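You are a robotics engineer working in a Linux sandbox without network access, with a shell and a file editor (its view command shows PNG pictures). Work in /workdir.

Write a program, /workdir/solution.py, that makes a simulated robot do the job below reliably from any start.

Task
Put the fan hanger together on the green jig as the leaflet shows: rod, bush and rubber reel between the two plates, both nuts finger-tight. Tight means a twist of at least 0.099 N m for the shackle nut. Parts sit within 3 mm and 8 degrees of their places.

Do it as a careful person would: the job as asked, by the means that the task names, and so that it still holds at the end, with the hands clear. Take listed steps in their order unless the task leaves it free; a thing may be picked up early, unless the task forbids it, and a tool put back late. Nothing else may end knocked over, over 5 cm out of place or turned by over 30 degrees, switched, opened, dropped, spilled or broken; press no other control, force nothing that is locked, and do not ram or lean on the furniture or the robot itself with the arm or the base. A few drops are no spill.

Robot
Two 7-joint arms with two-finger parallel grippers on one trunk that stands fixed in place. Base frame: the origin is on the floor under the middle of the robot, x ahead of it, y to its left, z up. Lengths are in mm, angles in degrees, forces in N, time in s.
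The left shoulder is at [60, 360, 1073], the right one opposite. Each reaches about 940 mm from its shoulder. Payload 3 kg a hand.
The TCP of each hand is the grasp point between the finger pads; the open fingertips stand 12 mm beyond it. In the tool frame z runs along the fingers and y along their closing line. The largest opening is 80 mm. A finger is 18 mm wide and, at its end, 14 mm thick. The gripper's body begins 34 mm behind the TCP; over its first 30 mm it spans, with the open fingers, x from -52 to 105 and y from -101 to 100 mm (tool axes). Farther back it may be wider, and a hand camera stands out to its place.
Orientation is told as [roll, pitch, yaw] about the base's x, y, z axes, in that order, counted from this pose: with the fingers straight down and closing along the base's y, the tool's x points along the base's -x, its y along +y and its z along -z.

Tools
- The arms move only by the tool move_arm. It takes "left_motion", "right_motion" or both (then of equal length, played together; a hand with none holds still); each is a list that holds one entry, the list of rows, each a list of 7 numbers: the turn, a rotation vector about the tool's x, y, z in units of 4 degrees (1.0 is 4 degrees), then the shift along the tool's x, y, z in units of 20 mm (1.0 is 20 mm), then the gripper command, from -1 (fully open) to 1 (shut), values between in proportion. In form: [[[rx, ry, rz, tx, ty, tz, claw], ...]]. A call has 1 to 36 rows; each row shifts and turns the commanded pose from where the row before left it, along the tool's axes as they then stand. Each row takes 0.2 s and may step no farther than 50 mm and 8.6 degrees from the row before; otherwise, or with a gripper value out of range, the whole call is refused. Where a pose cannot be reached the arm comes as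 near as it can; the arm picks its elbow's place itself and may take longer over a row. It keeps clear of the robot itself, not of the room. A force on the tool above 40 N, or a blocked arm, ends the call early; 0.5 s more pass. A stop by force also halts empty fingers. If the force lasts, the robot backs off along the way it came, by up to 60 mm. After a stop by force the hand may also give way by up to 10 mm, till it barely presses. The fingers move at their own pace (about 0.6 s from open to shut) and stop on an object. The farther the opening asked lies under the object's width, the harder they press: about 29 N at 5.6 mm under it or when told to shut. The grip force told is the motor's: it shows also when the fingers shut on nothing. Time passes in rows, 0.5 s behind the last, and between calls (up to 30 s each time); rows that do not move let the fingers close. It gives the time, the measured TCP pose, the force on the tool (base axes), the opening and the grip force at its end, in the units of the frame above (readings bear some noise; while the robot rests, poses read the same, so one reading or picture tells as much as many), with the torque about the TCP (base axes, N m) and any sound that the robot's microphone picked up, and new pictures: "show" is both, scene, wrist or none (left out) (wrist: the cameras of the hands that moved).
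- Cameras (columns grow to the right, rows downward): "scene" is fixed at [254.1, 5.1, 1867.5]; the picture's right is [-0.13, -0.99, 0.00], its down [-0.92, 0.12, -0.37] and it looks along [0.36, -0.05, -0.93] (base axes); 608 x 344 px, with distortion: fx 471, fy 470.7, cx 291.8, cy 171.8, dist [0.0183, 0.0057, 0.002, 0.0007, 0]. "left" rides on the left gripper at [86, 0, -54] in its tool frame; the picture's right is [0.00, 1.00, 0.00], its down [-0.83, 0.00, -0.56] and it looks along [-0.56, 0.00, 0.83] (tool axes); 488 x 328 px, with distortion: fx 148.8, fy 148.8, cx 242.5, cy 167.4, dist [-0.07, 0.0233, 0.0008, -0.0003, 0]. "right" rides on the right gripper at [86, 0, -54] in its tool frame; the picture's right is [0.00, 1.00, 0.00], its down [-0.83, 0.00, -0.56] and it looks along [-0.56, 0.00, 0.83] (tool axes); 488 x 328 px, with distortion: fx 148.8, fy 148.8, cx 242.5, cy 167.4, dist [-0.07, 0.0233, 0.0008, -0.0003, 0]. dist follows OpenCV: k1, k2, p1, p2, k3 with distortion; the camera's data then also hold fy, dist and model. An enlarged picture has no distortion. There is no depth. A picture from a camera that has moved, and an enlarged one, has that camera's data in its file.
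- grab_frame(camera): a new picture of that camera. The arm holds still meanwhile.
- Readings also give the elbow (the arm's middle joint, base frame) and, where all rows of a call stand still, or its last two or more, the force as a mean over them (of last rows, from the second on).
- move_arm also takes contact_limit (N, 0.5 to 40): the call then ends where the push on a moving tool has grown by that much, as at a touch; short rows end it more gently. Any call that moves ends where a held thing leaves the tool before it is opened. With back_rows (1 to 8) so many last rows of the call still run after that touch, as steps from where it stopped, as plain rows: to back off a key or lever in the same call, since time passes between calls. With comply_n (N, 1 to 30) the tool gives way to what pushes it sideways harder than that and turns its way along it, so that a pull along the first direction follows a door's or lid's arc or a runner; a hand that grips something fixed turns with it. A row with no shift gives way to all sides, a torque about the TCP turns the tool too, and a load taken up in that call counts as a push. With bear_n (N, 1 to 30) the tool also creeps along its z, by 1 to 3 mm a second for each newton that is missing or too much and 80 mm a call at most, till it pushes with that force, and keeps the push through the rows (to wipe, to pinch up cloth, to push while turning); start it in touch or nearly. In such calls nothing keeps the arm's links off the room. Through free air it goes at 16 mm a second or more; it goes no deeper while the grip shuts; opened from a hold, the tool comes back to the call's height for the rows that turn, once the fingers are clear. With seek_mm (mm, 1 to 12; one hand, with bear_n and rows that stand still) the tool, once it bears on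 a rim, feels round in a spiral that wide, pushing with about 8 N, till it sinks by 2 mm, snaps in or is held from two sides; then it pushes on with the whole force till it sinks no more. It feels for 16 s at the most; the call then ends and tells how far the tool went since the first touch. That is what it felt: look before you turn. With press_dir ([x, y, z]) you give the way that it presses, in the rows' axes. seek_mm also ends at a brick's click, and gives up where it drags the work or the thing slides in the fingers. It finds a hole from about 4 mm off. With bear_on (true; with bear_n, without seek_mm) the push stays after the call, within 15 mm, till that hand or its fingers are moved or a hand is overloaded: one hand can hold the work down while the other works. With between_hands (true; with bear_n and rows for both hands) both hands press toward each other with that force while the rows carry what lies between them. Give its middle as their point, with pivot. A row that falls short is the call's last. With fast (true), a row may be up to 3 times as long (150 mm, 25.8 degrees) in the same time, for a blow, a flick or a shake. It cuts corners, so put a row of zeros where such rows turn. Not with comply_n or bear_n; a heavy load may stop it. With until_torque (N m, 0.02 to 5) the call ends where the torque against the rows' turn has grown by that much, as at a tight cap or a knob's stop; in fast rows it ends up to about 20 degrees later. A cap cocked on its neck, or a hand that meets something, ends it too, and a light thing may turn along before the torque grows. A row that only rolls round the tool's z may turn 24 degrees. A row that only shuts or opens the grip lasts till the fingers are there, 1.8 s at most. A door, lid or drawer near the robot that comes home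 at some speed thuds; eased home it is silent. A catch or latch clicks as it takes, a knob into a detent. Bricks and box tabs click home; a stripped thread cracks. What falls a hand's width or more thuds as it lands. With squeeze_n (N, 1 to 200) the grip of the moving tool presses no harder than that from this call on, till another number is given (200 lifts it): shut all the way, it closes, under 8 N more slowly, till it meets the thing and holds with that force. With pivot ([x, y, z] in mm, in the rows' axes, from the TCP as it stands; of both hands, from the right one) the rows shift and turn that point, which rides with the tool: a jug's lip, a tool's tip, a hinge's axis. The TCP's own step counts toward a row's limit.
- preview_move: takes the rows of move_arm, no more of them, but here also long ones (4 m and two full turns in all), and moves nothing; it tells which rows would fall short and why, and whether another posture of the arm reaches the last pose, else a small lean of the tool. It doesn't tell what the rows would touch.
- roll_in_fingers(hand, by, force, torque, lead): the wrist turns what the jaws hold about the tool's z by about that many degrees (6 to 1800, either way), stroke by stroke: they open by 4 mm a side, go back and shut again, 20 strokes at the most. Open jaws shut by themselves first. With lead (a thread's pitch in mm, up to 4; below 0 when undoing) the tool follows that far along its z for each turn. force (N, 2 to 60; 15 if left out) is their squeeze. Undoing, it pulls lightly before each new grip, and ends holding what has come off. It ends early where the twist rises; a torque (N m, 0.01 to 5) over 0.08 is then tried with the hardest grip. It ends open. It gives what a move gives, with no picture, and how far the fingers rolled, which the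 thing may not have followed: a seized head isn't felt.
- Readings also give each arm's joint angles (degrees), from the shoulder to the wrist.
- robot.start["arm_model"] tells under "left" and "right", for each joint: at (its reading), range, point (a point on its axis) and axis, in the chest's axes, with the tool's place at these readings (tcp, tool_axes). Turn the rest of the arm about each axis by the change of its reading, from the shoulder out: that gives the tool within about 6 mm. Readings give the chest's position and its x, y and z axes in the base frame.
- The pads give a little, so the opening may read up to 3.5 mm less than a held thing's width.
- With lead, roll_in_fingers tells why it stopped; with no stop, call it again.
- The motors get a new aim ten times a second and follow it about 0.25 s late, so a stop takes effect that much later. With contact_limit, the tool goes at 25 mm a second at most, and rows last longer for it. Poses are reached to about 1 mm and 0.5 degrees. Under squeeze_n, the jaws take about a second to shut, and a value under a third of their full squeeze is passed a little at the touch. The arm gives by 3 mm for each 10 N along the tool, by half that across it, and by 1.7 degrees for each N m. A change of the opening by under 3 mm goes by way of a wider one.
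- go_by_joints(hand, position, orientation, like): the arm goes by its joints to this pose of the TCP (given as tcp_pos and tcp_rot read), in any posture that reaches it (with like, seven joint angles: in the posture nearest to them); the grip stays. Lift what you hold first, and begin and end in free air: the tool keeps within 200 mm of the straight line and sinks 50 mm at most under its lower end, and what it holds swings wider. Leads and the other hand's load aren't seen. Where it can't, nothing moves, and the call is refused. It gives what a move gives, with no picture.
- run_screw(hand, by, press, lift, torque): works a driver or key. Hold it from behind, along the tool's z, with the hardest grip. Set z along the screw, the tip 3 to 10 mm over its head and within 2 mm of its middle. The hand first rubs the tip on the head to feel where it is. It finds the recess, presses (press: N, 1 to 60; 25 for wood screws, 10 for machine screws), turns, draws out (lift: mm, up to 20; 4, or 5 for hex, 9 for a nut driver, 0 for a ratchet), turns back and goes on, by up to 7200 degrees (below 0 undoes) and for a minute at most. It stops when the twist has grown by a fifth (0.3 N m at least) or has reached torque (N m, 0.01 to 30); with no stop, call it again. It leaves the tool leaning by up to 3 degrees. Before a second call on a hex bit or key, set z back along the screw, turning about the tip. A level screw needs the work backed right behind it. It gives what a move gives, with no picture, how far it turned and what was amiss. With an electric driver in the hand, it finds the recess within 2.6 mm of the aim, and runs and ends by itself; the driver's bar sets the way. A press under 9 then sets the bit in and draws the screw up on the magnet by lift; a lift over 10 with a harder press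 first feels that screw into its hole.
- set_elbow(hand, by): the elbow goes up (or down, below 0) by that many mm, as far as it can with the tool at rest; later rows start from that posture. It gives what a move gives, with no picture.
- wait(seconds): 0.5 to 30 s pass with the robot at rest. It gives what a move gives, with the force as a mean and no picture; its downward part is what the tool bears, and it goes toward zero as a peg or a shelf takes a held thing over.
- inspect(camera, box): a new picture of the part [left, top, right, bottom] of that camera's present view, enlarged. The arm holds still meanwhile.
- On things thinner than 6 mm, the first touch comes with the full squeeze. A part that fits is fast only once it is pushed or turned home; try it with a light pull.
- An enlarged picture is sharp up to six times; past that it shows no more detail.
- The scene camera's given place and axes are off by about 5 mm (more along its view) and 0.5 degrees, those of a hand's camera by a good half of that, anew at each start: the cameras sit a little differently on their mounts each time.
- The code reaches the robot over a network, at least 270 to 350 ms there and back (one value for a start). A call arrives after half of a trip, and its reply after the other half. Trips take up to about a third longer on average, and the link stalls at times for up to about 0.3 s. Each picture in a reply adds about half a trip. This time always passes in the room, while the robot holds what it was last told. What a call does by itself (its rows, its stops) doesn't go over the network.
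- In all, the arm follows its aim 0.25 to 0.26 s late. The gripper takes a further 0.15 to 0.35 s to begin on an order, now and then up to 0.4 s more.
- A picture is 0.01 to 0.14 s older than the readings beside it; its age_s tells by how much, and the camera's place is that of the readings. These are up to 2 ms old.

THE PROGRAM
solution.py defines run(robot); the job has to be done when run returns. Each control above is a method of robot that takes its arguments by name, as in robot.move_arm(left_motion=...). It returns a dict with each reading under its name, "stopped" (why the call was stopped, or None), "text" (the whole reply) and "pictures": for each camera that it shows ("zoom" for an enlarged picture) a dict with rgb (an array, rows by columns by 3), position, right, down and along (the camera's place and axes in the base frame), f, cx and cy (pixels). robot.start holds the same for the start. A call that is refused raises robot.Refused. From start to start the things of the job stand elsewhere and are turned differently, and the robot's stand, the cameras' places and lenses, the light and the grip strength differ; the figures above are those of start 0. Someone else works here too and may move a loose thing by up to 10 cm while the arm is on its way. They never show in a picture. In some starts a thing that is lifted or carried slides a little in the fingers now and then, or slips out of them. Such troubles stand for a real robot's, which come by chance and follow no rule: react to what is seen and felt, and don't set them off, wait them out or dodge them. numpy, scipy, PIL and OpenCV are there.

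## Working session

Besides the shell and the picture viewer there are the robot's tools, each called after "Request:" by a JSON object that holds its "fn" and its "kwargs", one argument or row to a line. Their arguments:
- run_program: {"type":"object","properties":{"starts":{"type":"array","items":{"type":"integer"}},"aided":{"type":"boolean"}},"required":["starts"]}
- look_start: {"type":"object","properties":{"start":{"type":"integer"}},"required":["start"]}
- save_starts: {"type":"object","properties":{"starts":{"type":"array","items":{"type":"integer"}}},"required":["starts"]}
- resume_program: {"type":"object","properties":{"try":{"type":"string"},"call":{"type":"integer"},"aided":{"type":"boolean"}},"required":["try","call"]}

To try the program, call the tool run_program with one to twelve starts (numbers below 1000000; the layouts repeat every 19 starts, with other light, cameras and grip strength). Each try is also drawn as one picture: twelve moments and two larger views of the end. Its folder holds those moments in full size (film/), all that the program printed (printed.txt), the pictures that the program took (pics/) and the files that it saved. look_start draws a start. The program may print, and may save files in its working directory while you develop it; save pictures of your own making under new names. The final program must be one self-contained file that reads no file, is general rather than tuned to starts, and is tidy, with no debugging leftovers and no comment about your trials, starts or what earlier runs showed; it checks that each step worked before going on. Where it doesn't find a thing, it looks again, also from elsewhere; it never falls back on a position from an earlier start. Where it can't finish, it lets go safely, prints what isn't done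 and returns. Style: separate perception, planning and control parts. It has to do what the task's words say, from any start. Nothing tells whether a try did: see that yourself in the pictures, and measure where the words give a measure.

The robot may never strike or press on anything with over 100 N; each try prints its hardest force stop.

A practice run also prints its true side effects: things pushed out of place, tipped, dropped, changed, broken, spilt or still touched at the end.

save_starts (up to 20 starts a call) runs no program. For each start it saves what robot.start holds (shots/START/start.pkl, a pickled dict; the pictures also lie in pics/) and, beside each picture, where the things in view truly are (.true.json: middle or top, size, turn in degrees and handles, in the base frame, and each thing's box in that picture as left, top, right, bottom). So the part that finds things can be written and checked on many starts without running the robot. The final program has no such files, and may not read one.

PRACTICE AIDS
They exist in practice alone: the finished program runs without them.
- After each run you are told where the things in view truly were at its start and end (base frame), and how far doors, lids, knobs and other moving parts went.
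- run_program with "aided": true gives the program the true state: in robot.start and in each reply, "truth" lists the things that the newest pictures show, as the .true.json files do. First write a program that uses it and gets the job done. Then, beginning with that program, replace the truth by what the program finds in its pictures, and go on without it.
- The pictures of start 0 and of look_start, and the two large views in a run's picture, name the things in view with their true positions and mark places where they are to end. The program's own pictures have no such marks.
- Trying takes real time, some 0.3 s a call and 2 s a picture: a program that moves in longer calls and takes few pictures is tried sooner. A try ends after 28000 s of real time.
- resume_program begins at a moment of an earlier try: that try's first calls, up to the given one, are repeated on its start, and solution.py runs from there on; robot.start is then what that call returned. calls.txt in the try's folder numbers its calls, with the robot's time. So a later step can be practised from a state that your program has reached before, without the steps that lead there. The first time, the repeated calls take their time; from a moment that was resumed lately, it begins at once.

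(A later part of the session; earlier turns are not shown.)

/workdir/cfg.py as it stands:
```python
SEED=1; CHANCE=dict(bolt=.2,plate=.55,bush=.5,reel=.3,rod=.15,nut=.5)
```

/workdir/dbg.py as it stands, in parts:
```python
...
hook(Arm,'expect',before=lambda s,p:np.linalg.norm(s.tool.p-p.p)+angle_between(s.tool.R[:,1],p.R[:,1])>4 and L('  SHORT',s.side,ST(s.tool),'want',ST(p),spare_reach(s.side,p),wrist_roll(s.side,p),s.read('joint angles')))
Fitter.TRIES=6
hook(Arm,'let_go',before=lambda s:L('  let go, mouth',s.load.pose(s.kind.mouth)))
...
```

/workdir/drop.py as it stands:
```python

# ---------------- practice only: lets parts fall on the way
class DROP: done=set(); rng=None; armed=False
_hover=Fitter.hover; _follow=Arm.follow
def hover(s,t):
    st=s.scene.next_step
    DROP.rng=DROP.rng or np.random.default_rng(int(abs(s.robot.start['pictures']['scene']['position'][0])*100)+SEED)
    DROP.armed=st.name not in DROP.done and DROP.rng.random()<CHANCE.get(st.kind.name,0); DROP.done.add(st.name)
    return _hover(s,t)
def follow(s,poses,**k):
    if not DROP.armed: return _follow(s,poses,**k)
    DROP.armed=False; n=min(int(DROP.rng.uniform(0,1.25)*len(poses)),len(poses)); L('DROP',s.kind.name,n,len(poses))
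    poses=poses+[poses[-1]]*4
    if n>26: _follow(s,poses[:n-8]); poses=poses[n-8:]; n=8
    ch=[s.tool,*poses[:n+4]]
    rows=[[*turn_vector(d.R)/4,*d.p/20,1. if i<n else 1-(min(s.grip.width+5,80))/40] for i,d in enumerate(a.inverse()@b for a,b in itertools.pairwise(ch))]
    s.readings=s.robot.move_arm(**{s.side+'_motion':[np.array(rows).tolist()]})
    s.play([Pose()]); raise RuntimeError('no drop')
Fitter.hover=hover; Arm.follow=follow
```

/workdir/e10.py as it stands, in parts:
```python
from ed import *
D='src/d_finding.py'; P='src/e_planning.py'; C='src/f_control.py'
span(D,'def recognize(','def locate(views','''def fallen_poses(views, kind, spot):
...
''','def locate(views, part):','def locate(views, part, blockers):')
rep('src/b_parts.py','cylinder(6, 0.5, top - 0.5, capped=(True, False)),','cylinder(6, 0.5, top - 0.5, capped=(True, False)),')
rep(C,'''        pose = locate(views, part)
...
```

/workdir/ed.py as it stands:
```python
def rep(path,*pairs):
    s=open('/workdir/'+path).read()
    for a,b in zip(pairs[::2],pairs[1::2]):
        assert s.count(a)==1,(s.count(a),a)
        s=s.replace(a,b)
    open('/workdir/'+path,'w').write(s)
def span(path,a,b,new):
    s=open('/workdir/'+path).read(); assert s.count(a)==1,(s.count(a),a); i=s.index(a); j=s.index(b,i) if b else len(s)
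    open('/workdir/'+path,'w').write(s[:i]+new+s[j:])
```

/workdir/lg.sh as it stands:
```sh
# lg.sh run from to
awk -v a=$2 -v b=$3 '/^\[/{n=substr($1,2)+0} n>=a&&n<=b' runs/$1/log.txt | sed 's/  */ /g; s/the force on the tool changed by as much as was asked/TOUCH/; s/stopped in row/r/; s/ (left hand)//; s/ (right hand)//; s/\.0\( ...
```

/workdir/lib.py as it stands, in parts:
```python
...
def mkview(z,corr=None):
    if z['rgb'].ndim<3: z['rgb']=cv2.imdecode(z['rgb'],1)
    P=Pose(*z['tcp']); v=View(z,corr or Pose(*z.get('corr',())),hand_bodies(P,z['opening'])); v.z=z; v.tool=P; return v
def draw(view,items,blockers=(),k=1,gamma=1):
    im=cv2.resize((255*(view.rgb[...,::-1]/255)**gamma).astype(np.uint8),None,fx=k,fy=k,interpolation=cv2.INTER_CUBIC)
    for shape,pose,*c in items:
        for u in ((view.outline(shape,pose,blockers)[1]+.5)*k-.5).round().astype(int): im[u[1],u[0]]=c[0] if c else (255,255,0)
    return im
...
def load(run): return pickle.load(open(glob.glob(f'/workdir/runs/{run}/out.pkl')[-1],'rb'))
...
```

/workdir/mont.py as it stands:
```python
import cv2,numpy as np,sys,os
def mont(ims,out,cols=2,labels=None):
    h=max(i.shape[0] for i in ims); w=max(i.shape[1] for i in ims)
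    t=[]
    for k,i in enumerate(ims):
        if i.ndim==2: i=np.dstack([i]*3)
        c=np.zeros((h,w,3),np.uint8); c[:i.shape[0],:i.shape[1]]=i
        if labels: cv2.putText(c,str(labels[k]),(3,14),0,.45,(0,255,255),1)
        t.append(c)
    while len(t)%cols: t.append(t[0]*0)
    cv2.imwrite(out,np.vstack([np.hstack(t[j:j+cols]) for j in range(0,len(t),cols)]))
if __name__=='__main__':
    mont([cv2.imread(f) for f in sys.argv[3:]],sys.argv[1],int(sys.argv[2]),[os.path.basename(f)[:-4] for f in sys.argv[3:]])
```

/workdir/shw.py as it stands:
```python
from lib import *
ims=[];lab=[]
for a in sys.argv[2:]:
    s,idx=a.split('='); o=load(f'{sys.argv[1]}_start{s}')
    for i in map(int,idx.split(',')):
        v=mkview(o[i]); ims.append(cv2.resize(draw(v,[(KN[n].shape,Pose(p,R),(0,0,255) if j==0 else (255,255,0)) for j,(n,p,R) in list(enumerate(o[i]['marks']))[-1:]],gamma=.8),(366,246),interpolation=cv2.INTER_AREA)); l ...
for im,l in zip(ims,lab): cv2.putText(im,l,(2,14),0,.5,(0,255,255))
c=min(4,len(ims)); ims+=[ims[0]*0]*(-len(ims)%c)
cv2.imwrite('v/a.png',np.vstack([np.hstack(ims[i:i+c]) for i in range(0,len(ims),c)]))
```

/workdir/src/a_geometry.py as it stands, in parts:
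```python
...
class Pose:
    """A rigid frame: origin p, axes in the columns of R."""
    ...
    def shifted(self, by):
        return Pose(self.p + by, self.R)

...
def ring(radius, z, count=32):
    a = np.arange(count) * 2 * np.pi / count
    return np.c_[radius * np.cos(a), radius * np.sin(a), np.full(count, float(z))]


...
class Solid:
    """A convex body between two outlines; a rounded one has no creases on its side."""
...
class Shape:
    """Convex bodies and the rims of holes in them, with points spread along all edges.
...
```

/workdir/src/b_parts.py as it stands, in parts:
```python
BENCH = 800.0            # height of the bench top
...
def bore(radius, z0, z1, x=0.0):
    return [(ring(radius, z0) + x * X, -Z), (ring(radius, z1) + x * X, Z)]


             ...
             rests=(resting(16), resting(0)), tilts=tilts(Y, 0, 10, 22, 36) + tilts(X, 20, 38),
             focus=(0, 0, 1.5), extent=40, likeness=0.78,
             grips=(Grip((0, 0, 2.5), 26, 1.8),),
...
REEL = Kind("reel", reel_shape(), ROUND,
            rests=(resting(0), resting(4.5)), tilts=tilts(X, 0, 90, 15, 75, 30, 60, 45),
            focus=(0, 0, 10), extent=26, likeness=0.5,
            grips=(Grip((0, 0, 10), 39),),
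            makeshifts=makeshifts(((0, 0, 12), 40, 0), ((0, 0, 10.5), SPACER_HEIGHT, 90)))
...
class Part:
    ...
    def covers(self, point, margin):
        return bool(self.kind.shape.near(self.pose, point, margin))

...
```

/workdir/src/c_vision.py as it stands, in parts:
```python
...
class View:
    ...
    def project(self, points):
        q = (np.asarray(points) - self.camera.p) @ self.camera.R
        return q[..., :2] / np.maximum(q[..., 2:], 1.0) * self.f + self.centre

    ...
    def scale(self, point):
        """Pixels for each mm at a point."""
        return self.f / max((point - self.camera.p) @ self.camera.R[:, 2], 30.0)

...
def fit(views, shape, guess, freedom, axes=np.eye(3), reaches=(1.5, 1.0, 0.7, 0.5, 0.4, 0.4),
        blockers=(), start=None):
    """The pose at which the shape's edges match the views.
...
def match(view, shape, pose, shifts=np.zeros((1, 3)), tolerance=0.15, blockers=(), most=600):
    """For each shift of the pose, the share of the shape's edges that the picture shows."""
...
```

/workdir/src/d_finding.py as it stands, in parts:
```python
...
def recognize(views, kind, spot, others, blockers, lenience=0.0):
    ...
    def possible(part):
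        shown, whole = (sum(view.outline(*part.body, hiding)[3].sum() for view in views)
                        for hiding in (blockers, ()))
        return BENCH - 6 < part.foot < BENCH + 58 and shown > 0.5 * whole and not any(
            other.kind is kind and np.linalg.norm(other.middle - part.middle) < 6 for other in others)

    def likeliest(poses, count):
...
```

View /workdir/v/a.png

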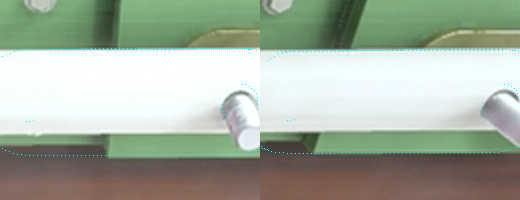

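```bash
cd /workdir && python3 - <<'E'
from ed import *
rep('src/b_parts.py','likeness=0.78,','likeness=0.72,')
rep('src/d_finding.py',
'''        return BENCH - 6 < part.foot < BENCH + 58 and shown > 0.5 * whole and not any(
            other.kind is kind and np.linalg.norm(other.middle - part.middle) < 6 for other in others)
''','''        taken = any(other.kind is kind and np.linalg.norm(other.middle - part.middle) < 6
                    or kind.long and other.covers(part.middle, 0.1) for other in others)
        return BENCH - 6 < part.foot < BENCH + 58 and shown > 0.5 * whole and not taken
''')
E
sed -i 's/^Fitter.TRIES=6/Fitter.TRIES=9/' dbg.py; sh mk.sh "dbg.py drop.py cfg.py"
```

```text
(no output)
```

Request:
{"fn": "run_program", "kwargs": {
  "starts": [122,124,126,130,134,135,136,137],
  "aided": true
}}

```text
start 122: the program ran to its end; ended at 1517 s after 580 calls; force stops 0; side effects: none; picture: runs/022_start122/film.png
truly, at the start (base frame, mm): white down rod middle [654.0, -142.0, 826.0], turned -80.0 degrees; shackle bolt middle [786.0, 139.0, 822.0], turned 73.0 degrees; shackle plate middle [709.0, 293.0, 817.0], turned -113.0 degrees; shackle bolt middle [866.0, 19.0, 822.0], turned 93.0 degrees; shackle plate middle [667.0, 311.0, 817.0], turned -113.0 degrees; brass reel bush middle [717.0, -152.0, 810.0], turned -126.0 degrees; rubber hanger reel middle [846.0, -218.0, 810.0], turned -95.0 degrees; shackle nut middle [729.0, 165.0, 804.0], turned 116.0 degrees; shackle nut middle [640.0, 150.0, 804.0], turned -56.0 degrees; wooden parts board middle [707.0, 294.0, 808.0], turned -113.0 degrees; wooden rod rest middle [654.0, -142.0, 812.0], turned -80.0 degrees
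truly, at the end (base frame, mm): white down rod middle [790.0, -53.0, 826.0], turned 90.0 degrees; shackle bolt middle [790.0, 100.0, 830.0], turned 23.0 degrees; shackle plate middle [789.0, 74.0, 838.0], turned 90.0 degrees; shackle bolt middle [790.0, 48.0, 830.0], turned 142.0 degrees; shackle plate middle [790.0, 75.0, 814.0], turned -89.0 degrees; brass reel bush middle [790.0, 100.0, 826.0], turned -130.0 degrees; rubber hanger reel middle [790.0, 100.0, 826.0], turned 128.0 degrees; shackle nut middle [790.0, 48.0, 844.0], turned 64.0 degrees; shackle nut middle [790.0, 100.0, 844.0], turned -121.0 degrees
Trying again: the plate is not in the fingers
Trying again: the reel is not in the fingers
Trying again: the reel is not where it was seen
Trying again: the reel is not where it was seen
Trying again: the reel is not where it was seen
Trying again: the reel is not where it was seen
Trying again: the reel is not where it was seen
Trying again: the reel is not where it was seen
Trying again: the reel is not where it was seen
Trying again: the plate is not in the fingers
Trying again: the nut is not in the fingers
The hanger is together and both nuts are tight.
['169:the right forearm leant on something, up to 8 N', '170:the right forearm leant on something, up to 13 N', '171:the right forearm leant on something, up to 12 N']

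start 124: the program ran to its end; ended at 1075 s after 491 calls; force stops 0; side effects: none; picture: runs/022_start124/film.png
truly, at the start (base frame, mm): white down rod middle [663.0, -99.0, 826.0], turned -87.0 degrees; shackle bolt middle [599.0, 7.0, 822.0], turned -19.0 degrees; shackle plate middle [686.0, 235.0, 817.0], turned -81.0 degrees; shackle bolt middle [747.0, -44.0, 827.0], turned -40.0 degrees; shackle plate middle [642.0, 228.0, 817.0], turned -81.0 degrees; brass reel bush middle [709.0, -266.0, 810.0], turned 3.0 degrees; rubber hanger reel middle [756.0, -288.0, 810.0], turned -103.0 degrees; shackle nut middle [722.0, 143.0, 804.0], turned 62.0 degrees; shackle nut middle [675.0, 130.0, 804.0], turned 59.0 degrees; wooden parts board middle [685.0, 235.0, 808.0], turned -81.0 degrees; wooden rod rest middle [663.0, -99.0, 812.0], turned -87.0 degrees; burnt stator middle [945.0, -215.0, 919.0], turned 90.0 degrees; scorched rotor ring middle [945.0, -215.0, 865.0], turned 110.0 degrees; spent capacitor middle [905.0, -70.0, 827.0], turned -130.0 degrees; scorched rotor ring middle [945.0, -215.0, 839.0], turned 100.0 degrees; wound stator middle [948.0, 358.0, 879.0], turned 100.0 degrees
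truly, at the end (base frame, mm): white down rod middle [740.0, -104.0, 827.0], turned 90.0 degrees; shackle bolt middle [740.0, 50.0, 830.0], turned -38.0 degrees; shackle plate middle [740.0, 24.0, 838.0], turned -90.0 degrees; shackle bolt middle [740.0, -2.0, 830.0], turned -38.0 degrees; shackle plate middle [741.0, 24.0, 815.0], turned 90.0 degrees; brass reel bush middle [740.0, 50.0, 826.0], turned 46.0 degrees; rubber hanger reel middle [740.0, 50.0, 826.0], turned 45.0 degrees; shackle nut middle [739.0, -2.0, 844.0], turned 34.0 degrees; shackle nut middle [740.0, 50.0, 844.0], turned 126.0 degrees; hanger leaflet middle [775.0, -566.0, 933.0], turned -103.0 degrees
Trying again: the bolt is not in the fingers
Trying again: the plate is not in the fingers
Trying again: the plate is not in the fingers
Trying again: the nut is not in the fingers
Trying again: the nut is not in the fingers
The hanger is together and both nuts are tight.

start 126: the program ran to its end; ended at 1190 s after 508 calls; force stops 0; side effects: none; picture: runs/022_start126/film.png
truly, at the start (base frame, mm): white down rod middle [660.0, -196.0, 826.0], turned -97.0 degrees; shackle bolt middle [596.0, -158.0, 822.0], turned -148.0 degrees; shackle plate middle [749.0, 202.0, 817.0], turned -73.0 degrees; shackle bolt middle [569.0, -7.0, 822.0], turned -146.0 degrees; shackle plate middle [707.0, 189.0, 817.0], turned -73.0 degrees; brass reel bush middle [611.0, -323.0, 810.0], turned 23.0 degrees; rubber hanger reel middle [757.0, -299.0, 810.0], turned 92.0 degrees; shackle nut middle [691.0, -54.0, 804.0], turned 90.0 degrees; shackle nut middle [658.0, -30.0, 804.0], turned -144.0 degrees; wooden parts board middle [748.0, 202.0, 808.0], turned -73.0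 degrees; wooden rod rest middle [660.0, -196.0, 812.0], turned -97.0 degrees; wound stator middle [948.0, 308.0, 879.0], turned 100.0 degrees; grey motor cover middle [948.0, 308.0, 818.0], turned 90.0 degrees
truly, at the end (base frame, mm): white down rod middle [740.0, -154.0, 826.0], turned 90.0 degrees; shackle bolt middle [740.0, -52.0, 830.0], turned 142.0 degrees; shackle plate middle [740.0, -25.0, 814.0], turned -89.0 degrees; shackle bolt middle [740.0, 0.0, 830.0], turned 83.0 degrees; shackle plate middle [740.0, -26.0, 838.0], turned 90.0 degrees; brass reel bush middle [740.0, 0.0, 826.0], turned 150.0 degrees; rubber hanger reel middle [740.0, 0.0, 826.0], turned -135.0 degrees; shackle nut middle [740.0, -52.0, 844.0], turned -48.0 degrees; shackle nut middle [740.0, 0.0, 844.0], turned -83.0 degrees
Trying again: the bolt is not in the fingers
Trying again: the plate is not in the fingers
Trying again: the bush is not in the fingers
Trying again: the reel is not in the fingers
Trying again: the plate is not in the fingers
Trying again: the nut is not in the fingers
The hanger is together and both nuts are tight.

start 130: the program ran to its end; ended at 818 s after 382 calls; force stops 0; side effects: none; picture: runs/022_start130/film.png
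truly, at the start (base frame, mm): white down rod middle [625.0, -64.0, 826.0], turned -112.0 degrees; shackle bolt middle [664.0, 108.0, 822.0], turned 109.0 degrees; shackle plate middle [733.0, 227.0, 817.0], turned -107.0 degrees; shackle bolt middle [775.0, 394.0, 822.0], turned -73.0 degrees; shackle plate middle [690.0, 240.0, 817.0], turned -107.0 degrees; brass reel bush middle [616.0, -249.0, 810.0], turned -114.0 degrees; rubber hanger reel middle [753.0, -218.0, 810.0], turned -93.0 degrees; shackle nut middle [618.0, 218.0, 804.0], turned 40.0 degrees; shackle nut middle [614.0, 131.0, 804.0], turned 100.0 degrees; wooden rod rest middle [625.0, -64.0, 812.0], turned -112.0 degrees; wooden parts board middle [731.0, 227.0, 808.0], turned -107.0 degrees; burnt stator middle [945.0, -165.0, 919.0], turned 90.0 degrees; hanger leaflet middle [808.0, -514.0, 933.0], turned -104.0 degrees; scorched rotor ring middle [945.0, -165.0, 865.0], turned 110.0 degrees; scorched rotor ring middle [945.0, -165.0, 839.0], turned 100.0 degrees; scorched rotor ring middle [945.0, -165.0, 813.0], turned 90.0 degrees
truly, at the end (base frame, mm): white down rod middle [740.0, -53.0, 826.0], turned -90.0 degrees; shackle bolt middle [740.0, 100.0, 830.0], turned 83.0 degrees; shackle plate middle [740.0, 75.0, 814.0], turned -90.0 degrees; shackle bolt middle [740.0, 48.0, 830.0], turned -98.0 degrees; shackle plate middle [740.0, 75.0, 838.0], turned -91.0 degrees; brass reel bush middle [740.0, 100.0, 826.0], turned -174.0 degrees; rubber hanger reel middle [741.0, 100.0, 826.0], turned -6.0 degrees; shackle nut middle [740.0, 48.0, 844.0], turned -43.0 degrees; shackle nut middle [740.0, 100.0, 844.0], turned 48.0 degrees
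Trying again: the nut is not in the fingers
The hanger is together and both nuts are tight.

start 134: the program ran to its end; ended at 1101 s after 480 calls; force stops 0; side effects: none; picture: runs/022_start134/film.png
truly, at the start (base frame, mm): white down rod middle [459.0, -146.0, 826.0], turned -88.0 degrees; shackle bolt middle [445.0, 60.0, 822.0], turned -55.0 degrees; shackle plate middle [598.0, 215.0, 817.0], turned -119.0 degrees; shackle bolt middle [634.0, 109.0, 822.0], turned 127.0 degrees; shackle plate middle [559.0, 237.0, 817.0], turned -119.0 degrees; brass reel bush middle [528.0, -155.0, 810.0], turned -16.0 degrees; rubber hanger reel middle [632.0, -270.0, 810.0], turned 118.0 degrees; shackle nut middle [514.0, 96.0, 804.0], turned 118.0 degrees; shackle nut middle [494.0, 28.0, 804.0], turned -74.0 degrees; wooden rod rest middle [459.0, -146.0, 812.0], turned -88.0 degrees; burnt stator middle [795.0, -215.0, 919.0], turned 90.0 degrees; scorched rotor ring middle [795.0, -215.0, 865.0], turned 110.0 degrees; scorched rotor ring middle [795.0, -215.0, 839.0], turned 100.0 degrees; spent capacitor middle [755.0, -70.0, 827.0], turned -130.0 degrees; wooden parts board middle [597.0, 216.0, 808.0], turned -119.0 degrees; scorched rotor ring middle [795.0, -215.0, 813.0], turned 90.0 degrees
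truly, at the end (base frame, mm): white down rod middle [590.0, -104.0, 826.0], turned -90.0 degrees; shackle bolt middle [590.0, 50.0, 830.0], turned -97.0 degrees; shackle plate middle [590.0, 25.0, 814.0], turned -90.0 degrees; shackle bolt middle [590.0, -2.0, 830.0], turned 142.0 degrees; shackle plate middle [590.0, 24.0, 838.0], turned -91.0 degrees; brass reel bush middle [590.0, 50.0, 826.0], turned 57.0 degrees; rubber hanger reel middle [591.0, 50.0, 826.0], turned 147.0 degrees; shackle nut middle [590.0, -2.0, 844.0], turned 6.0 degrees; shackle nut middle [590.0, 50.0, 844.0], turned 152.0 degrees; hanger leaflet middle [644.0, -567.0, 933.0], turned -103.0 degrees; wooden rod rest middle [458.0, -146.0, 812.0], turned -88.0 degrees
Trying again: the plate is not in the fingers
Trying again: the bush is not in the fingers
Trying again: the reel is not in the fingers
Trying again: the plate is not in the fingers
Trying again: the nut is not in the fingers
Trying again: the left arm fell short
The hanger is together and both nuts are tight.

start 135: the program ran to its end; ended at 1621 s after 662 calls; force stops 0; side effects: none; picture: runs/022_start135/film.png
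truly, at the start (base frame, mm): white down rod middle [611.0, -67.0, 826.0], turned -86.0 degrees; shackle bolt middle [591.0, 82.0, 822.0], turned -180.0 degrees; shackle plate middle [611.0, 296.0, 817.0], turned -98.0 degrees; shackle bolt middle [547.0, 3.0, 822.0], turned 9.0 degrees; shackle plate middle [567.0, 303.0, 817.0], turned -98.0 degrees; brass reel bush middle [582.0, -300.0, 810.0], turned -82.0 degrees; rubber hanger reel middle [691.0, -237.0, 810.0], turned 116.0 degrees; shackle nut middle [634.0, 127.0, 804.0], turned 108.0 degrees; shackle nut middle [620.0, 164.0, 804.0], turned -67.0 degrees; wooden parts board middle [610.0, 296.0, 808.0], turned -98.0 degrees; wooden rod rest middle [611.0, -67.0, 812.0], turned -86.0 degrees; wound stator middle [898.0, 408.0, 879.0], turned 100.0 degrees; beige motor cover middle [903.0, 225.0, 817.0], turned 90.0 degrees; grey motor cover middle [898.0, 408.0, 818.0], turned 90.0 degrees; burnt stator middle [895.0, -165.0, 919.0], turned 90.0 degrees; spent capacitor middle [855.0, -20.0, 827.0], turned -130.0 degrees
truly, at the end (base frame, mm): white down rod middle [690.0, -54.0, 826.0], turned -90.0 degrees; shackle bolt middle [690.0, 100.0, 830.0], turned -157.0 degrees; shackle plate middle [690.0, 74.0, 838.0], turned -90.0 degrees; shackle bolt middle [690.0, 48.0, 830.0], turned 22.0 degrees; shackle plate middle [690.0, 74.0, 814.0], turned -89.0 degrees; brass reel bush middle [690.0, 100.0, 826.0], turned -68.0 degrees; rubber hanger reel middle [690.0, 100.0, 826.0], turned -139.0 degrees; shackle nut middle [690.0, 48.0, 844.0], turned -3.0 degrees; shackle nut middle [690.0, 100.0, 844.0], turned -122.0 degrees; wooden parts board middle [610.0, 296.0, 808.0], turned -98.0 degrees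; hanger leaflet middle [758.0, -515.0, 933.0], turned -104.0 degrees
Trying again: the bolt is not in the fingers
Trying again: the plate is not in the fingers
Trying again: the plate is not in the fingers
Trying again: the rod is not in the fingers
Trying again: the plate is not in the fingers
Trying again: the plate is not in the fingers
Trying again: the fingers met something beside the plate
Trying again: the fingers met something beside the plate
Trying again: the fingers met something beside the plate
Trying again: the fingers met something beside the plate
Trying again: the fingers met something beside the plate
Trying again: the nut is not in the fingers
Trying again: the nut is not in the fingers
The hanger is together and both nuts are tight.

start 136: the program ran to its end; ended at 1373 s after 582 calls; force stops 0; side effects: none; picture: runs/022_start136/film.png
truly, at the start (base frame, mm): white down rod middle [518.0, -54.0, 826.0], turned -112.0 degrees; shackle bolt middle [468.0, 283.0, 822.0], turned 126.0 degrees; shackle plate middle [621.0, 234.0, 817.0], turned -75.0 degrees; shackle bolt middle [745.0, 7.0, 822.0], turned 103.0 degrees; shackle plate middle [578.0, 223.0, 817.0], turned -75.0 degrees; brass reel bush middle [684.0, -233.0, 810.0], turned -120.0 degrees; rubber hanger reel middle [620.0, -222.0, 810.0], turned -116.0 degrees; shackle nut middle [525.0, 138.0, 804.0], turned 89.0 degrees; shackle nut middle [483.0, 113.0, 804.0], turned -173.0 degrees; burnt stator middle [845.0, -165.0, 919.0], turned 90.0 degrees; wooden rod rest middle [518.0, -54.0, 812.0], turned -112.0 degrees; scorched rotor ring middle [845.0, -165.0, 865.0], turned 110.0 degrees; wooden parts board middle [620.0, 234.0, 808.0],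 turned -75.0 degrees; hanger leaflet middle [708.0, -514.0, 933.0], turned -104.0 degrees; scorched rotor ring middle [845.0, -165.0, 839.0], turned 100.0 degrees; scorched rotor ring middle [845.0, -165.0, 813.0], turned 90.0 degrees
truly, at the end (base frame, mm): white down rod middle [640.0, -53.0, 826.0], turned -90.0 degrees; shackle bolt middle [640.0, 100.0, 830.0], turned 83.0 degrees; shackle plate middle [641.0, 74.0, 814.0], turned -90.0 degrees; shackle bolt middle [640.0, 48.0, 830.0], turned 82.0 degrees; shackle plate middle [640.0, 75.0, 838.0], turned 89.0 degrees; brass reel bush middle [640.0, 101.0, 826.0], turned -10.0 degrees; rubber hanger reel middle [640.0, 101.0, 826.0], turned -87.0 degrees; shackle nut middle [640.0, 48.0, 844.0], turned 17.0 degrees; shackle nut middle [640.0, 100.0, 844.0], turned 32.0 degrees; hanger leaflet middle [708.0, -514.0, 933.0], turned -104.0 degrees
Trying again: the bush is not in the fingers
Trying again: the reel is not in the fingers
Trying again: the plate is not in the fingers
Trying again: the fingers met something beside the plate
Trying again: the plate is not in the fingers
Trying again: the plate is not in the fingers
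Trying again: the fingers met something beside the plate
Trying again: the fingers met something beside the plate
Trying again: the nut is not in the fingers
Trying again: the nut is not in the fingers
The hanger is together and both nuts are tight.

start 137: the program ran to its end; ended at 1308 s after 623 calls; force stops 0; side effects: none; picture: runs/022_start137/film.png
truly, at the start (base frame, mm): white down rod middle [651.0, -181.0, 826.0], turned -88.0 degrees; shackle bolt middle [872.0, 59.0, 822.0], turned -25.0 degrees; shackle plate middle [745.0, 175.0, 817.0], turned -122.0 degrees; shackle bolt middle [710.0, -73.0, 822.0], turned 5.0 degrees; shackle plate middle [707.0, 198.0, 817.0], turned -122.0 degrees; brass reel bush middle [812.0, -279.0, 810.0], turned 142.0 degrees; rubber hanger reel middle [714.0, -268.0, 810.0], turned -71.0 degrees; shackle nut middle [714.0, 46.0, 804.0], turned 110.0 degrees; shackle nut middle [636.0, -38.0, 804.0], turned -145.0 degrees; wooden rod rest middle [651.0, -181.0, 812.0], turned -88.0 degrees; wooden parts board middle [744.0, 175.0, 808.0], turned -122.0 degrees; burnt stator middle [995.0, -265.0, 919.0], turned 90.0 degrees; scorched rotor ring middle [995.0, -265.0, 865.0], turned 110.0 degrees; spent capacitor middle [955.0, -120.0, 827.0], turned -130.0 degrees
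truly, at the end (base frame, mm): white down rod middle [790.0, -153.0, 826.0], turned 90.0 degrees; shackle bolt middle [790.0, -52.0, 830.0], turned -38.0 degrees; shackle plate middle [790.0, -25.0, 814.0], turned 91.0 degrees; shackle bolt middle [790.0, 0.0, 830.0], turned -38.0 degrees; shackle plate middle [789.0, -26.0, 838.0], turned -90.0 degrees; brass reel bush middle [790.0, 0.0, 826.0], turned 143.0 degrees; rubber hanger reel middle [789.0, 0.0, 826.0], turned -157.0 degrees; shackle nut middle [790.0, -52.0, 844.0], turned 131.0 degrees; shackle nut middle [790.0, 0.0, 844.0], turned -128.0 degrees
Trying again: the plate is not in the fingers
Trying again: the bush is not in the fingers
Trying again: the bush is not where it was seen
The hanger is together and both nuts are tight.
```

```bash
cd /workdir; sh lg.sh 022_start122 141 300 200 | grep -v "feel.*\] $\| jig \| grip [1-9]\| plan.*NONE\|changes\|STEP\|LOOK" | head -56
```

```text
[141 355s p57] locate reel [846.2 -218.03 800. ][-0. 0. -22.1] moved [0.08 -1.11 -0. ] [0.78] truth-est [-0.2 0. -0.5] yaw -95.0 tilt 0
[141 355s p57] plan 1.0s reel right direct cost 32 [844.8 -217.4 815.6] yaw -22 lean -23 
[145 370s p58] locate reel [846.24 -217.98 800.03][0. -0. 157.9] moved [0.04 0.05 0.03] [0.64] truth-est [-0.2 -0. -0.5] yaw -95.0 tilt 0
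[148 376s p58] grip 0.0 37.4 41.8 jump [0.3 0.4 0.1] F [0.2 -0.5 -0.1]
[149 378s p58] DROP reel 3 14
[151 382s p58] let go, mouth [814.55 -40.5 864.33]
[152 384s p58] SETBACK the reel is not in the fingers
[154 389s p58] SHORT right [739.5 -38.1 1060.5] yaw 0 lean 0 want [736.2 -34.8 1060. ] yaw 0 lean 0 24.817919470069683 -70.68407156431977 [22.6 41.6 4.7 58.7 -3.2 79.8 26.4]
[161 394s p64] recognize 27s reel [885. -172. 810.] [885.21 -172.99 818.76][-90. -1.6 13.3] tilt 90 [0.8, 0.67] truth-est [-0.8 -1.2 0.2] yaw -167.0 tilt 90
[161 394s p64] plan 0.9s reel right relay [705.5 -48. 819.99] cost 233 [874.2 -164.8 821.6] yaw -167 lean 45 ((0, 0, 10.5), 90, 6)
[162 431s p64] SHORT right [859.3 -170. 878.5] yaw -167 lean 45 want [862.9 -167.9 878.8] yaw -167 lean 45 88.32887383500781 134.8507565821336 [ -1.9 54.8 13.4 80.4 -59.9 2.7 -132.9]
[164 432s p65] locate reel [885.2 -174.18 819.99][-90. -1.6 13.1] moved [-0.01 -1.19 1.24] [0.62] truth-est [-0.8 -0. -1. ] yaw -167.0 tilt 90
[164 432s p65] plan 0.7s reel right relay [705.5 -48. 819.99] cost 229 [874.2 -166. 822.8] yaw -167 lean 45 ((0, 0, 10.5), 90, 6)
[167 439s p66] locate reel [885.22 -174.33 819.98][-90.7 -1.5 13.2] moved [0.02 -0.16 -0.01] [0.57] truth-est [-0.8 0.1 -0.9] yaw -167.0 tilt 90
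[169 443s p66] TEXT ['the right forearm leant on something, up to 8 N']
[170 444s p66] TEXT ['the right forearm leant on something, up to 13 N']
[170 444s p66] grip 0.0 20.8 41.4 jump [1.1 -0.6 0.7] F [-0.1 -0.1 0. ]
[171 447s p66] TEXT ['the right forearm leant on something, up to 12 N']
[171 447s p66] SHORT right [876.6 -166.5 886.1] yaw -167 lean 45 want [875.9 -165.2 889.9] yaw -166 lean 45 77.3065741577467 135.00684193550182 [ -2.5 57.3 16.2 75.6 -58.4 6.2 -137. ]
[173 456s p66] hover [716.5 -47.2 896.7] yaw 70 lean 1 o 20.8
[174 456s p67] held NONE truth-est [0.7 -0.1 -0.6] yaw 70.0 tilt 90
[176 464s p67] feel [716.3 -47.2 829.2] yaw 70 lean 1 err [0.1 0.1 12.1] F [0.1 -0.2 0.8] TOUCH
[176 464s p67] let go, mouth [706.21 -44.33 820.04]
[178 468s p67] plan 4.7s reel right relay [692. 32. 809.25] cost 49 [715.8 -47.9 823.9] yaw -20 lean -10 
[180 477s p68] locate reel [727.78 -48.02 819.99][90. 43.4 -110. ] moved [1.92 3.57 -0. ] [0.56] truth-est [-0.9 -0.6 -1. ] yaw 70.0 tilt 90
[180 477s p68] plan 2.8s reel right relay [692. 32. 809.25] cost 49 [717.7 -44.4 823.9] yaw -20 lean -10 
[183 485s p69] locate reel NONE [727.78 -48.02 819.99][90. 43.4 -110. ] [([717, -45, 819], 70, 90)]
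[183 485s p69] SETBACK the reel is not where it was seen
[190 495s p73] recognize 26s reel [709. -43. 810.] [707.21 -40.2 821.14][-89.6 0.8 -110. ] tilt 90 [0.59, 0.49] truth-est [-0.1 -1.2 -2.2] yaw 70.0 tilt 90
[190 495s p73] plan 8.1s reel right relay [692. 32. 809.25] cost 53 [717.9 -44.1 825. ] yaw -200 lean -20 
[192 532s p74] locate reel NONE [707.21 -40.2 821.14][-89.6 0.8 -110. ] [([717, -45, 819], 70, 90)]
[192 532s p74] SETBACK the reel is not where it was seen
[202 546s p81] recognize 27s reel [711. -45. 810.] [706.57 -40.49 820.34][-89.8 1.3 -110. ] tilt 90 [0.61, 0.57] truth-est [0.6 -0.9 -1.4] yaw 70.0 tilt 90
[202 546s p81] plan 7.6s reel left relay [692. 32. 809.25] cost 55 [716.3 -44. 824.3] yaw -20 lean -10 
[205 588s p82] locate reel [727.07 -47.91 820.4 ][90.2 1.3 -110.6] moved [0.76 -0.24 -0. ] [0.52] truth-est [-0.2 -0.8 -1.4] yaw 70.0 tilt 90
[205 588s p82] plan 2.4s reel left relay [692. 32. 809.25] cost 49 [717.1 -44.1 824.3] yaw -21 lean -10 
[208 595s p83] locate reel NONE [727.07 -47.91 820.4 ][90.2 1.3 -110.6] [([717, -45, 819], 70, 90)]
[208 595s p83] SETBACK the reel is not where it was seen
[215 605s p87] recognize 29s reel [709. -42. 810.] [727.47 -47.91 817.65][-89.9 -5.6 69.5] tilt 90 [0.61, 0.62] truth-est [-0.6 -0.8 1.3] yaw 70.0 tilt 90
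[215 605s p87] plan 8.8s reel left relay [692. 32. 809.21] cost 61 [716.2 -43.7 827.1] yaw -200 lean 30 
[217 643s p88] locate reel NONE [727.47 -47.91 817.65][-89.9 -5.6 69.5] [([717, -45, 819], 70, 90)]
[217 643s p88] SETBACK the reel is not where it was seen
[225 658s p93] recognize 28s reel [709. -42. 810.] [727.55 -48.39 816.42][89.4 4.1 -110.6] tilt 89 [0.59, 0.6] truth-est [-0.7 -0.3 2.5] yaw 70.0 tilt 90
[225 658s p93] plan 9.6s reel right relay [692. 32. 809.23] cost 64 [716.3 -44.2 826. ] yaw -201 lean 30 
[228 700s p94] locate reel NONE [727.55 -48.39 816.42][89.4 4.1 -110.6] [([717, -45, 819], 70, 90)]
[228 700s p94] SETBACK the reel is not where it was seen
[236 714s p99] recognize 28s reel [709. -43. 810.] [707.1 -40.18 821.23][-89.7 1.1 -110. ] tilt 90 [0.6, 0.48] truth-est [0. -1.2 -2.3] yaw 70.0 tilt 90
[236 714s p99] plan 10.9s reel left relay [692. 32. 809.25] cost 82 [716.5 -43.6 825.3] yaw -200 lean 0 
[239 756s p100] locate reel NONE [707.1 -40.18 821.23][-89.7 1.1 -110. ] [([717, -45, 819], 70, 90)]
[239 756s p100] SETBACK the reel is not where it was seen
[247 770s p105] recognize 28s reel [709. -42. 810.] [727.88 -48.64 815.66][88.8 3.3 -111.4] tilt 89 [0.57, 0.43] truth-est [-1.1 -0.2 3.1] yaw 70.0 tilt 90
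[247 770s p105] plan 10.1s reel right relay [692. 32. 809.23] cost 95 [718.9 -45.1 819.6] yaw -21 lean 20 
[250 811s p106] locate reel NONE [708.32 -41.01 816.08][-91.2 3.3 -111.4] [([717, -45, 819], 70, 90)]
[250 811s p106] SETBACK the reel is not where it was seen
[256 821s p109] SHORT right [732.7 -176.1 1058.9] yaw 0 lean 0 want [736.2 -174.8 1060. ] yaw 0 lean 0 71.91593288372098 -60.317192442978836 [44.4 33.3 -39.1 80.7 21.3 73.5 3.5]
[257 821s p110] recognize 27s reel [710. -42. 810.] [707.27 -40.34 820.92][-89.8 2. -110.1] tilt 90 [0.6, 0.5] truth-est [-0.1 -1.1 -2. ] yaw 70.0 tilt 90
```

```bash
cd /workdir && python3 shw.py 022 122=66,67,69,74,83,88,94,100
```

```text
(no output)
```

View /workdir/v/a.png

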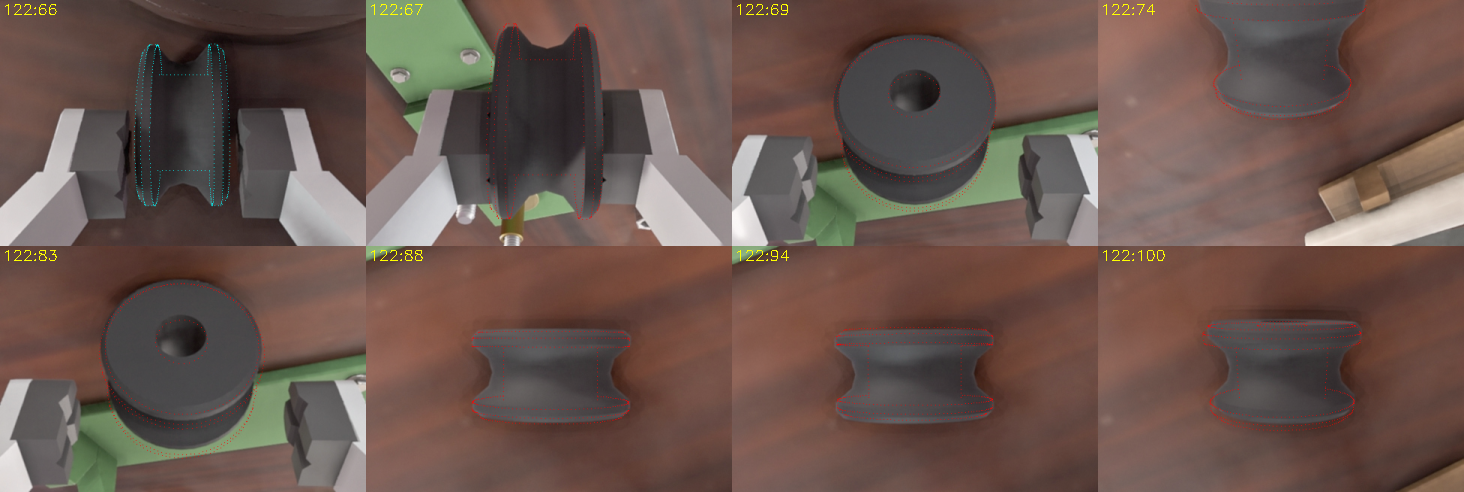

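```bash
cd /workdir && cat > t37.py <<'E'
from lib import *
o=load('022_start122')
def reel(prof,caps):
    prof=list(prof)+[(r,21-z) for r,z in prof[-2::-1]]; caps=list(caps)+list(caps[-2::-1])
    return Shape([Solid(ring(*a),ring(*b),True,(c,i==len(prof)-2)) for i,((a,b),c) in enumerate(zip(itertools.pairwise(prof),caps))],bore(6.3,0,21))
sh=reel(eval(sys.argv[1]),eval(sys.argv[2])); ims=[]
for i in (66,67,88,69):
    v=mkview(o[i]); n,p,R=o[i]['marks'][-1]; P=Pose(p,R)
    if i!=67: P=P.shifted((819.6-P(REEL.middle)[2])*Z)
    P=fit([v],sh,P,[3,3,.3,2,2,2]); print(i,match(v,sh,P),match(v,REEL.shape,P),P(REEL.middle))
    c=np.int32(v.project(P(REEL.middle))); h=int(24*v.scale(P(REEL.middle))); k=3
    im=draw(v,[(sh,P)],k=k,gamma=.55); im=cv2.copyMakeBorder(im,300,300,300,300,0)[300+k*(c[1]-h):300+k*(c[1]+h),300+k*(c[0]-h):300+k*(c[0]+h)]
    ims.append(cv2.resize(cv2.dilate(im,np.ones((2,2))),(400,400),interpolation=cv2.INTER_AREA))
cv2.imwrite('v/a.png',np.hstack(ims))
E
python3 t37.py "[(18.5,0),(20,1.5),(20,4),(16.2,7),(15,10.5)]" "[1,1,1,0,0]"
```

```text
66 [0.63] [0.58] [ 882.72 -164.06  819.21]
67 [0.49] [0.44] [716.44 -46.53 886.96]
88 [0.5] [0.42] [718.1  -44.61 819.17]
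69 [0.69] [0.71] [717.69 -44.15 818.88]
```

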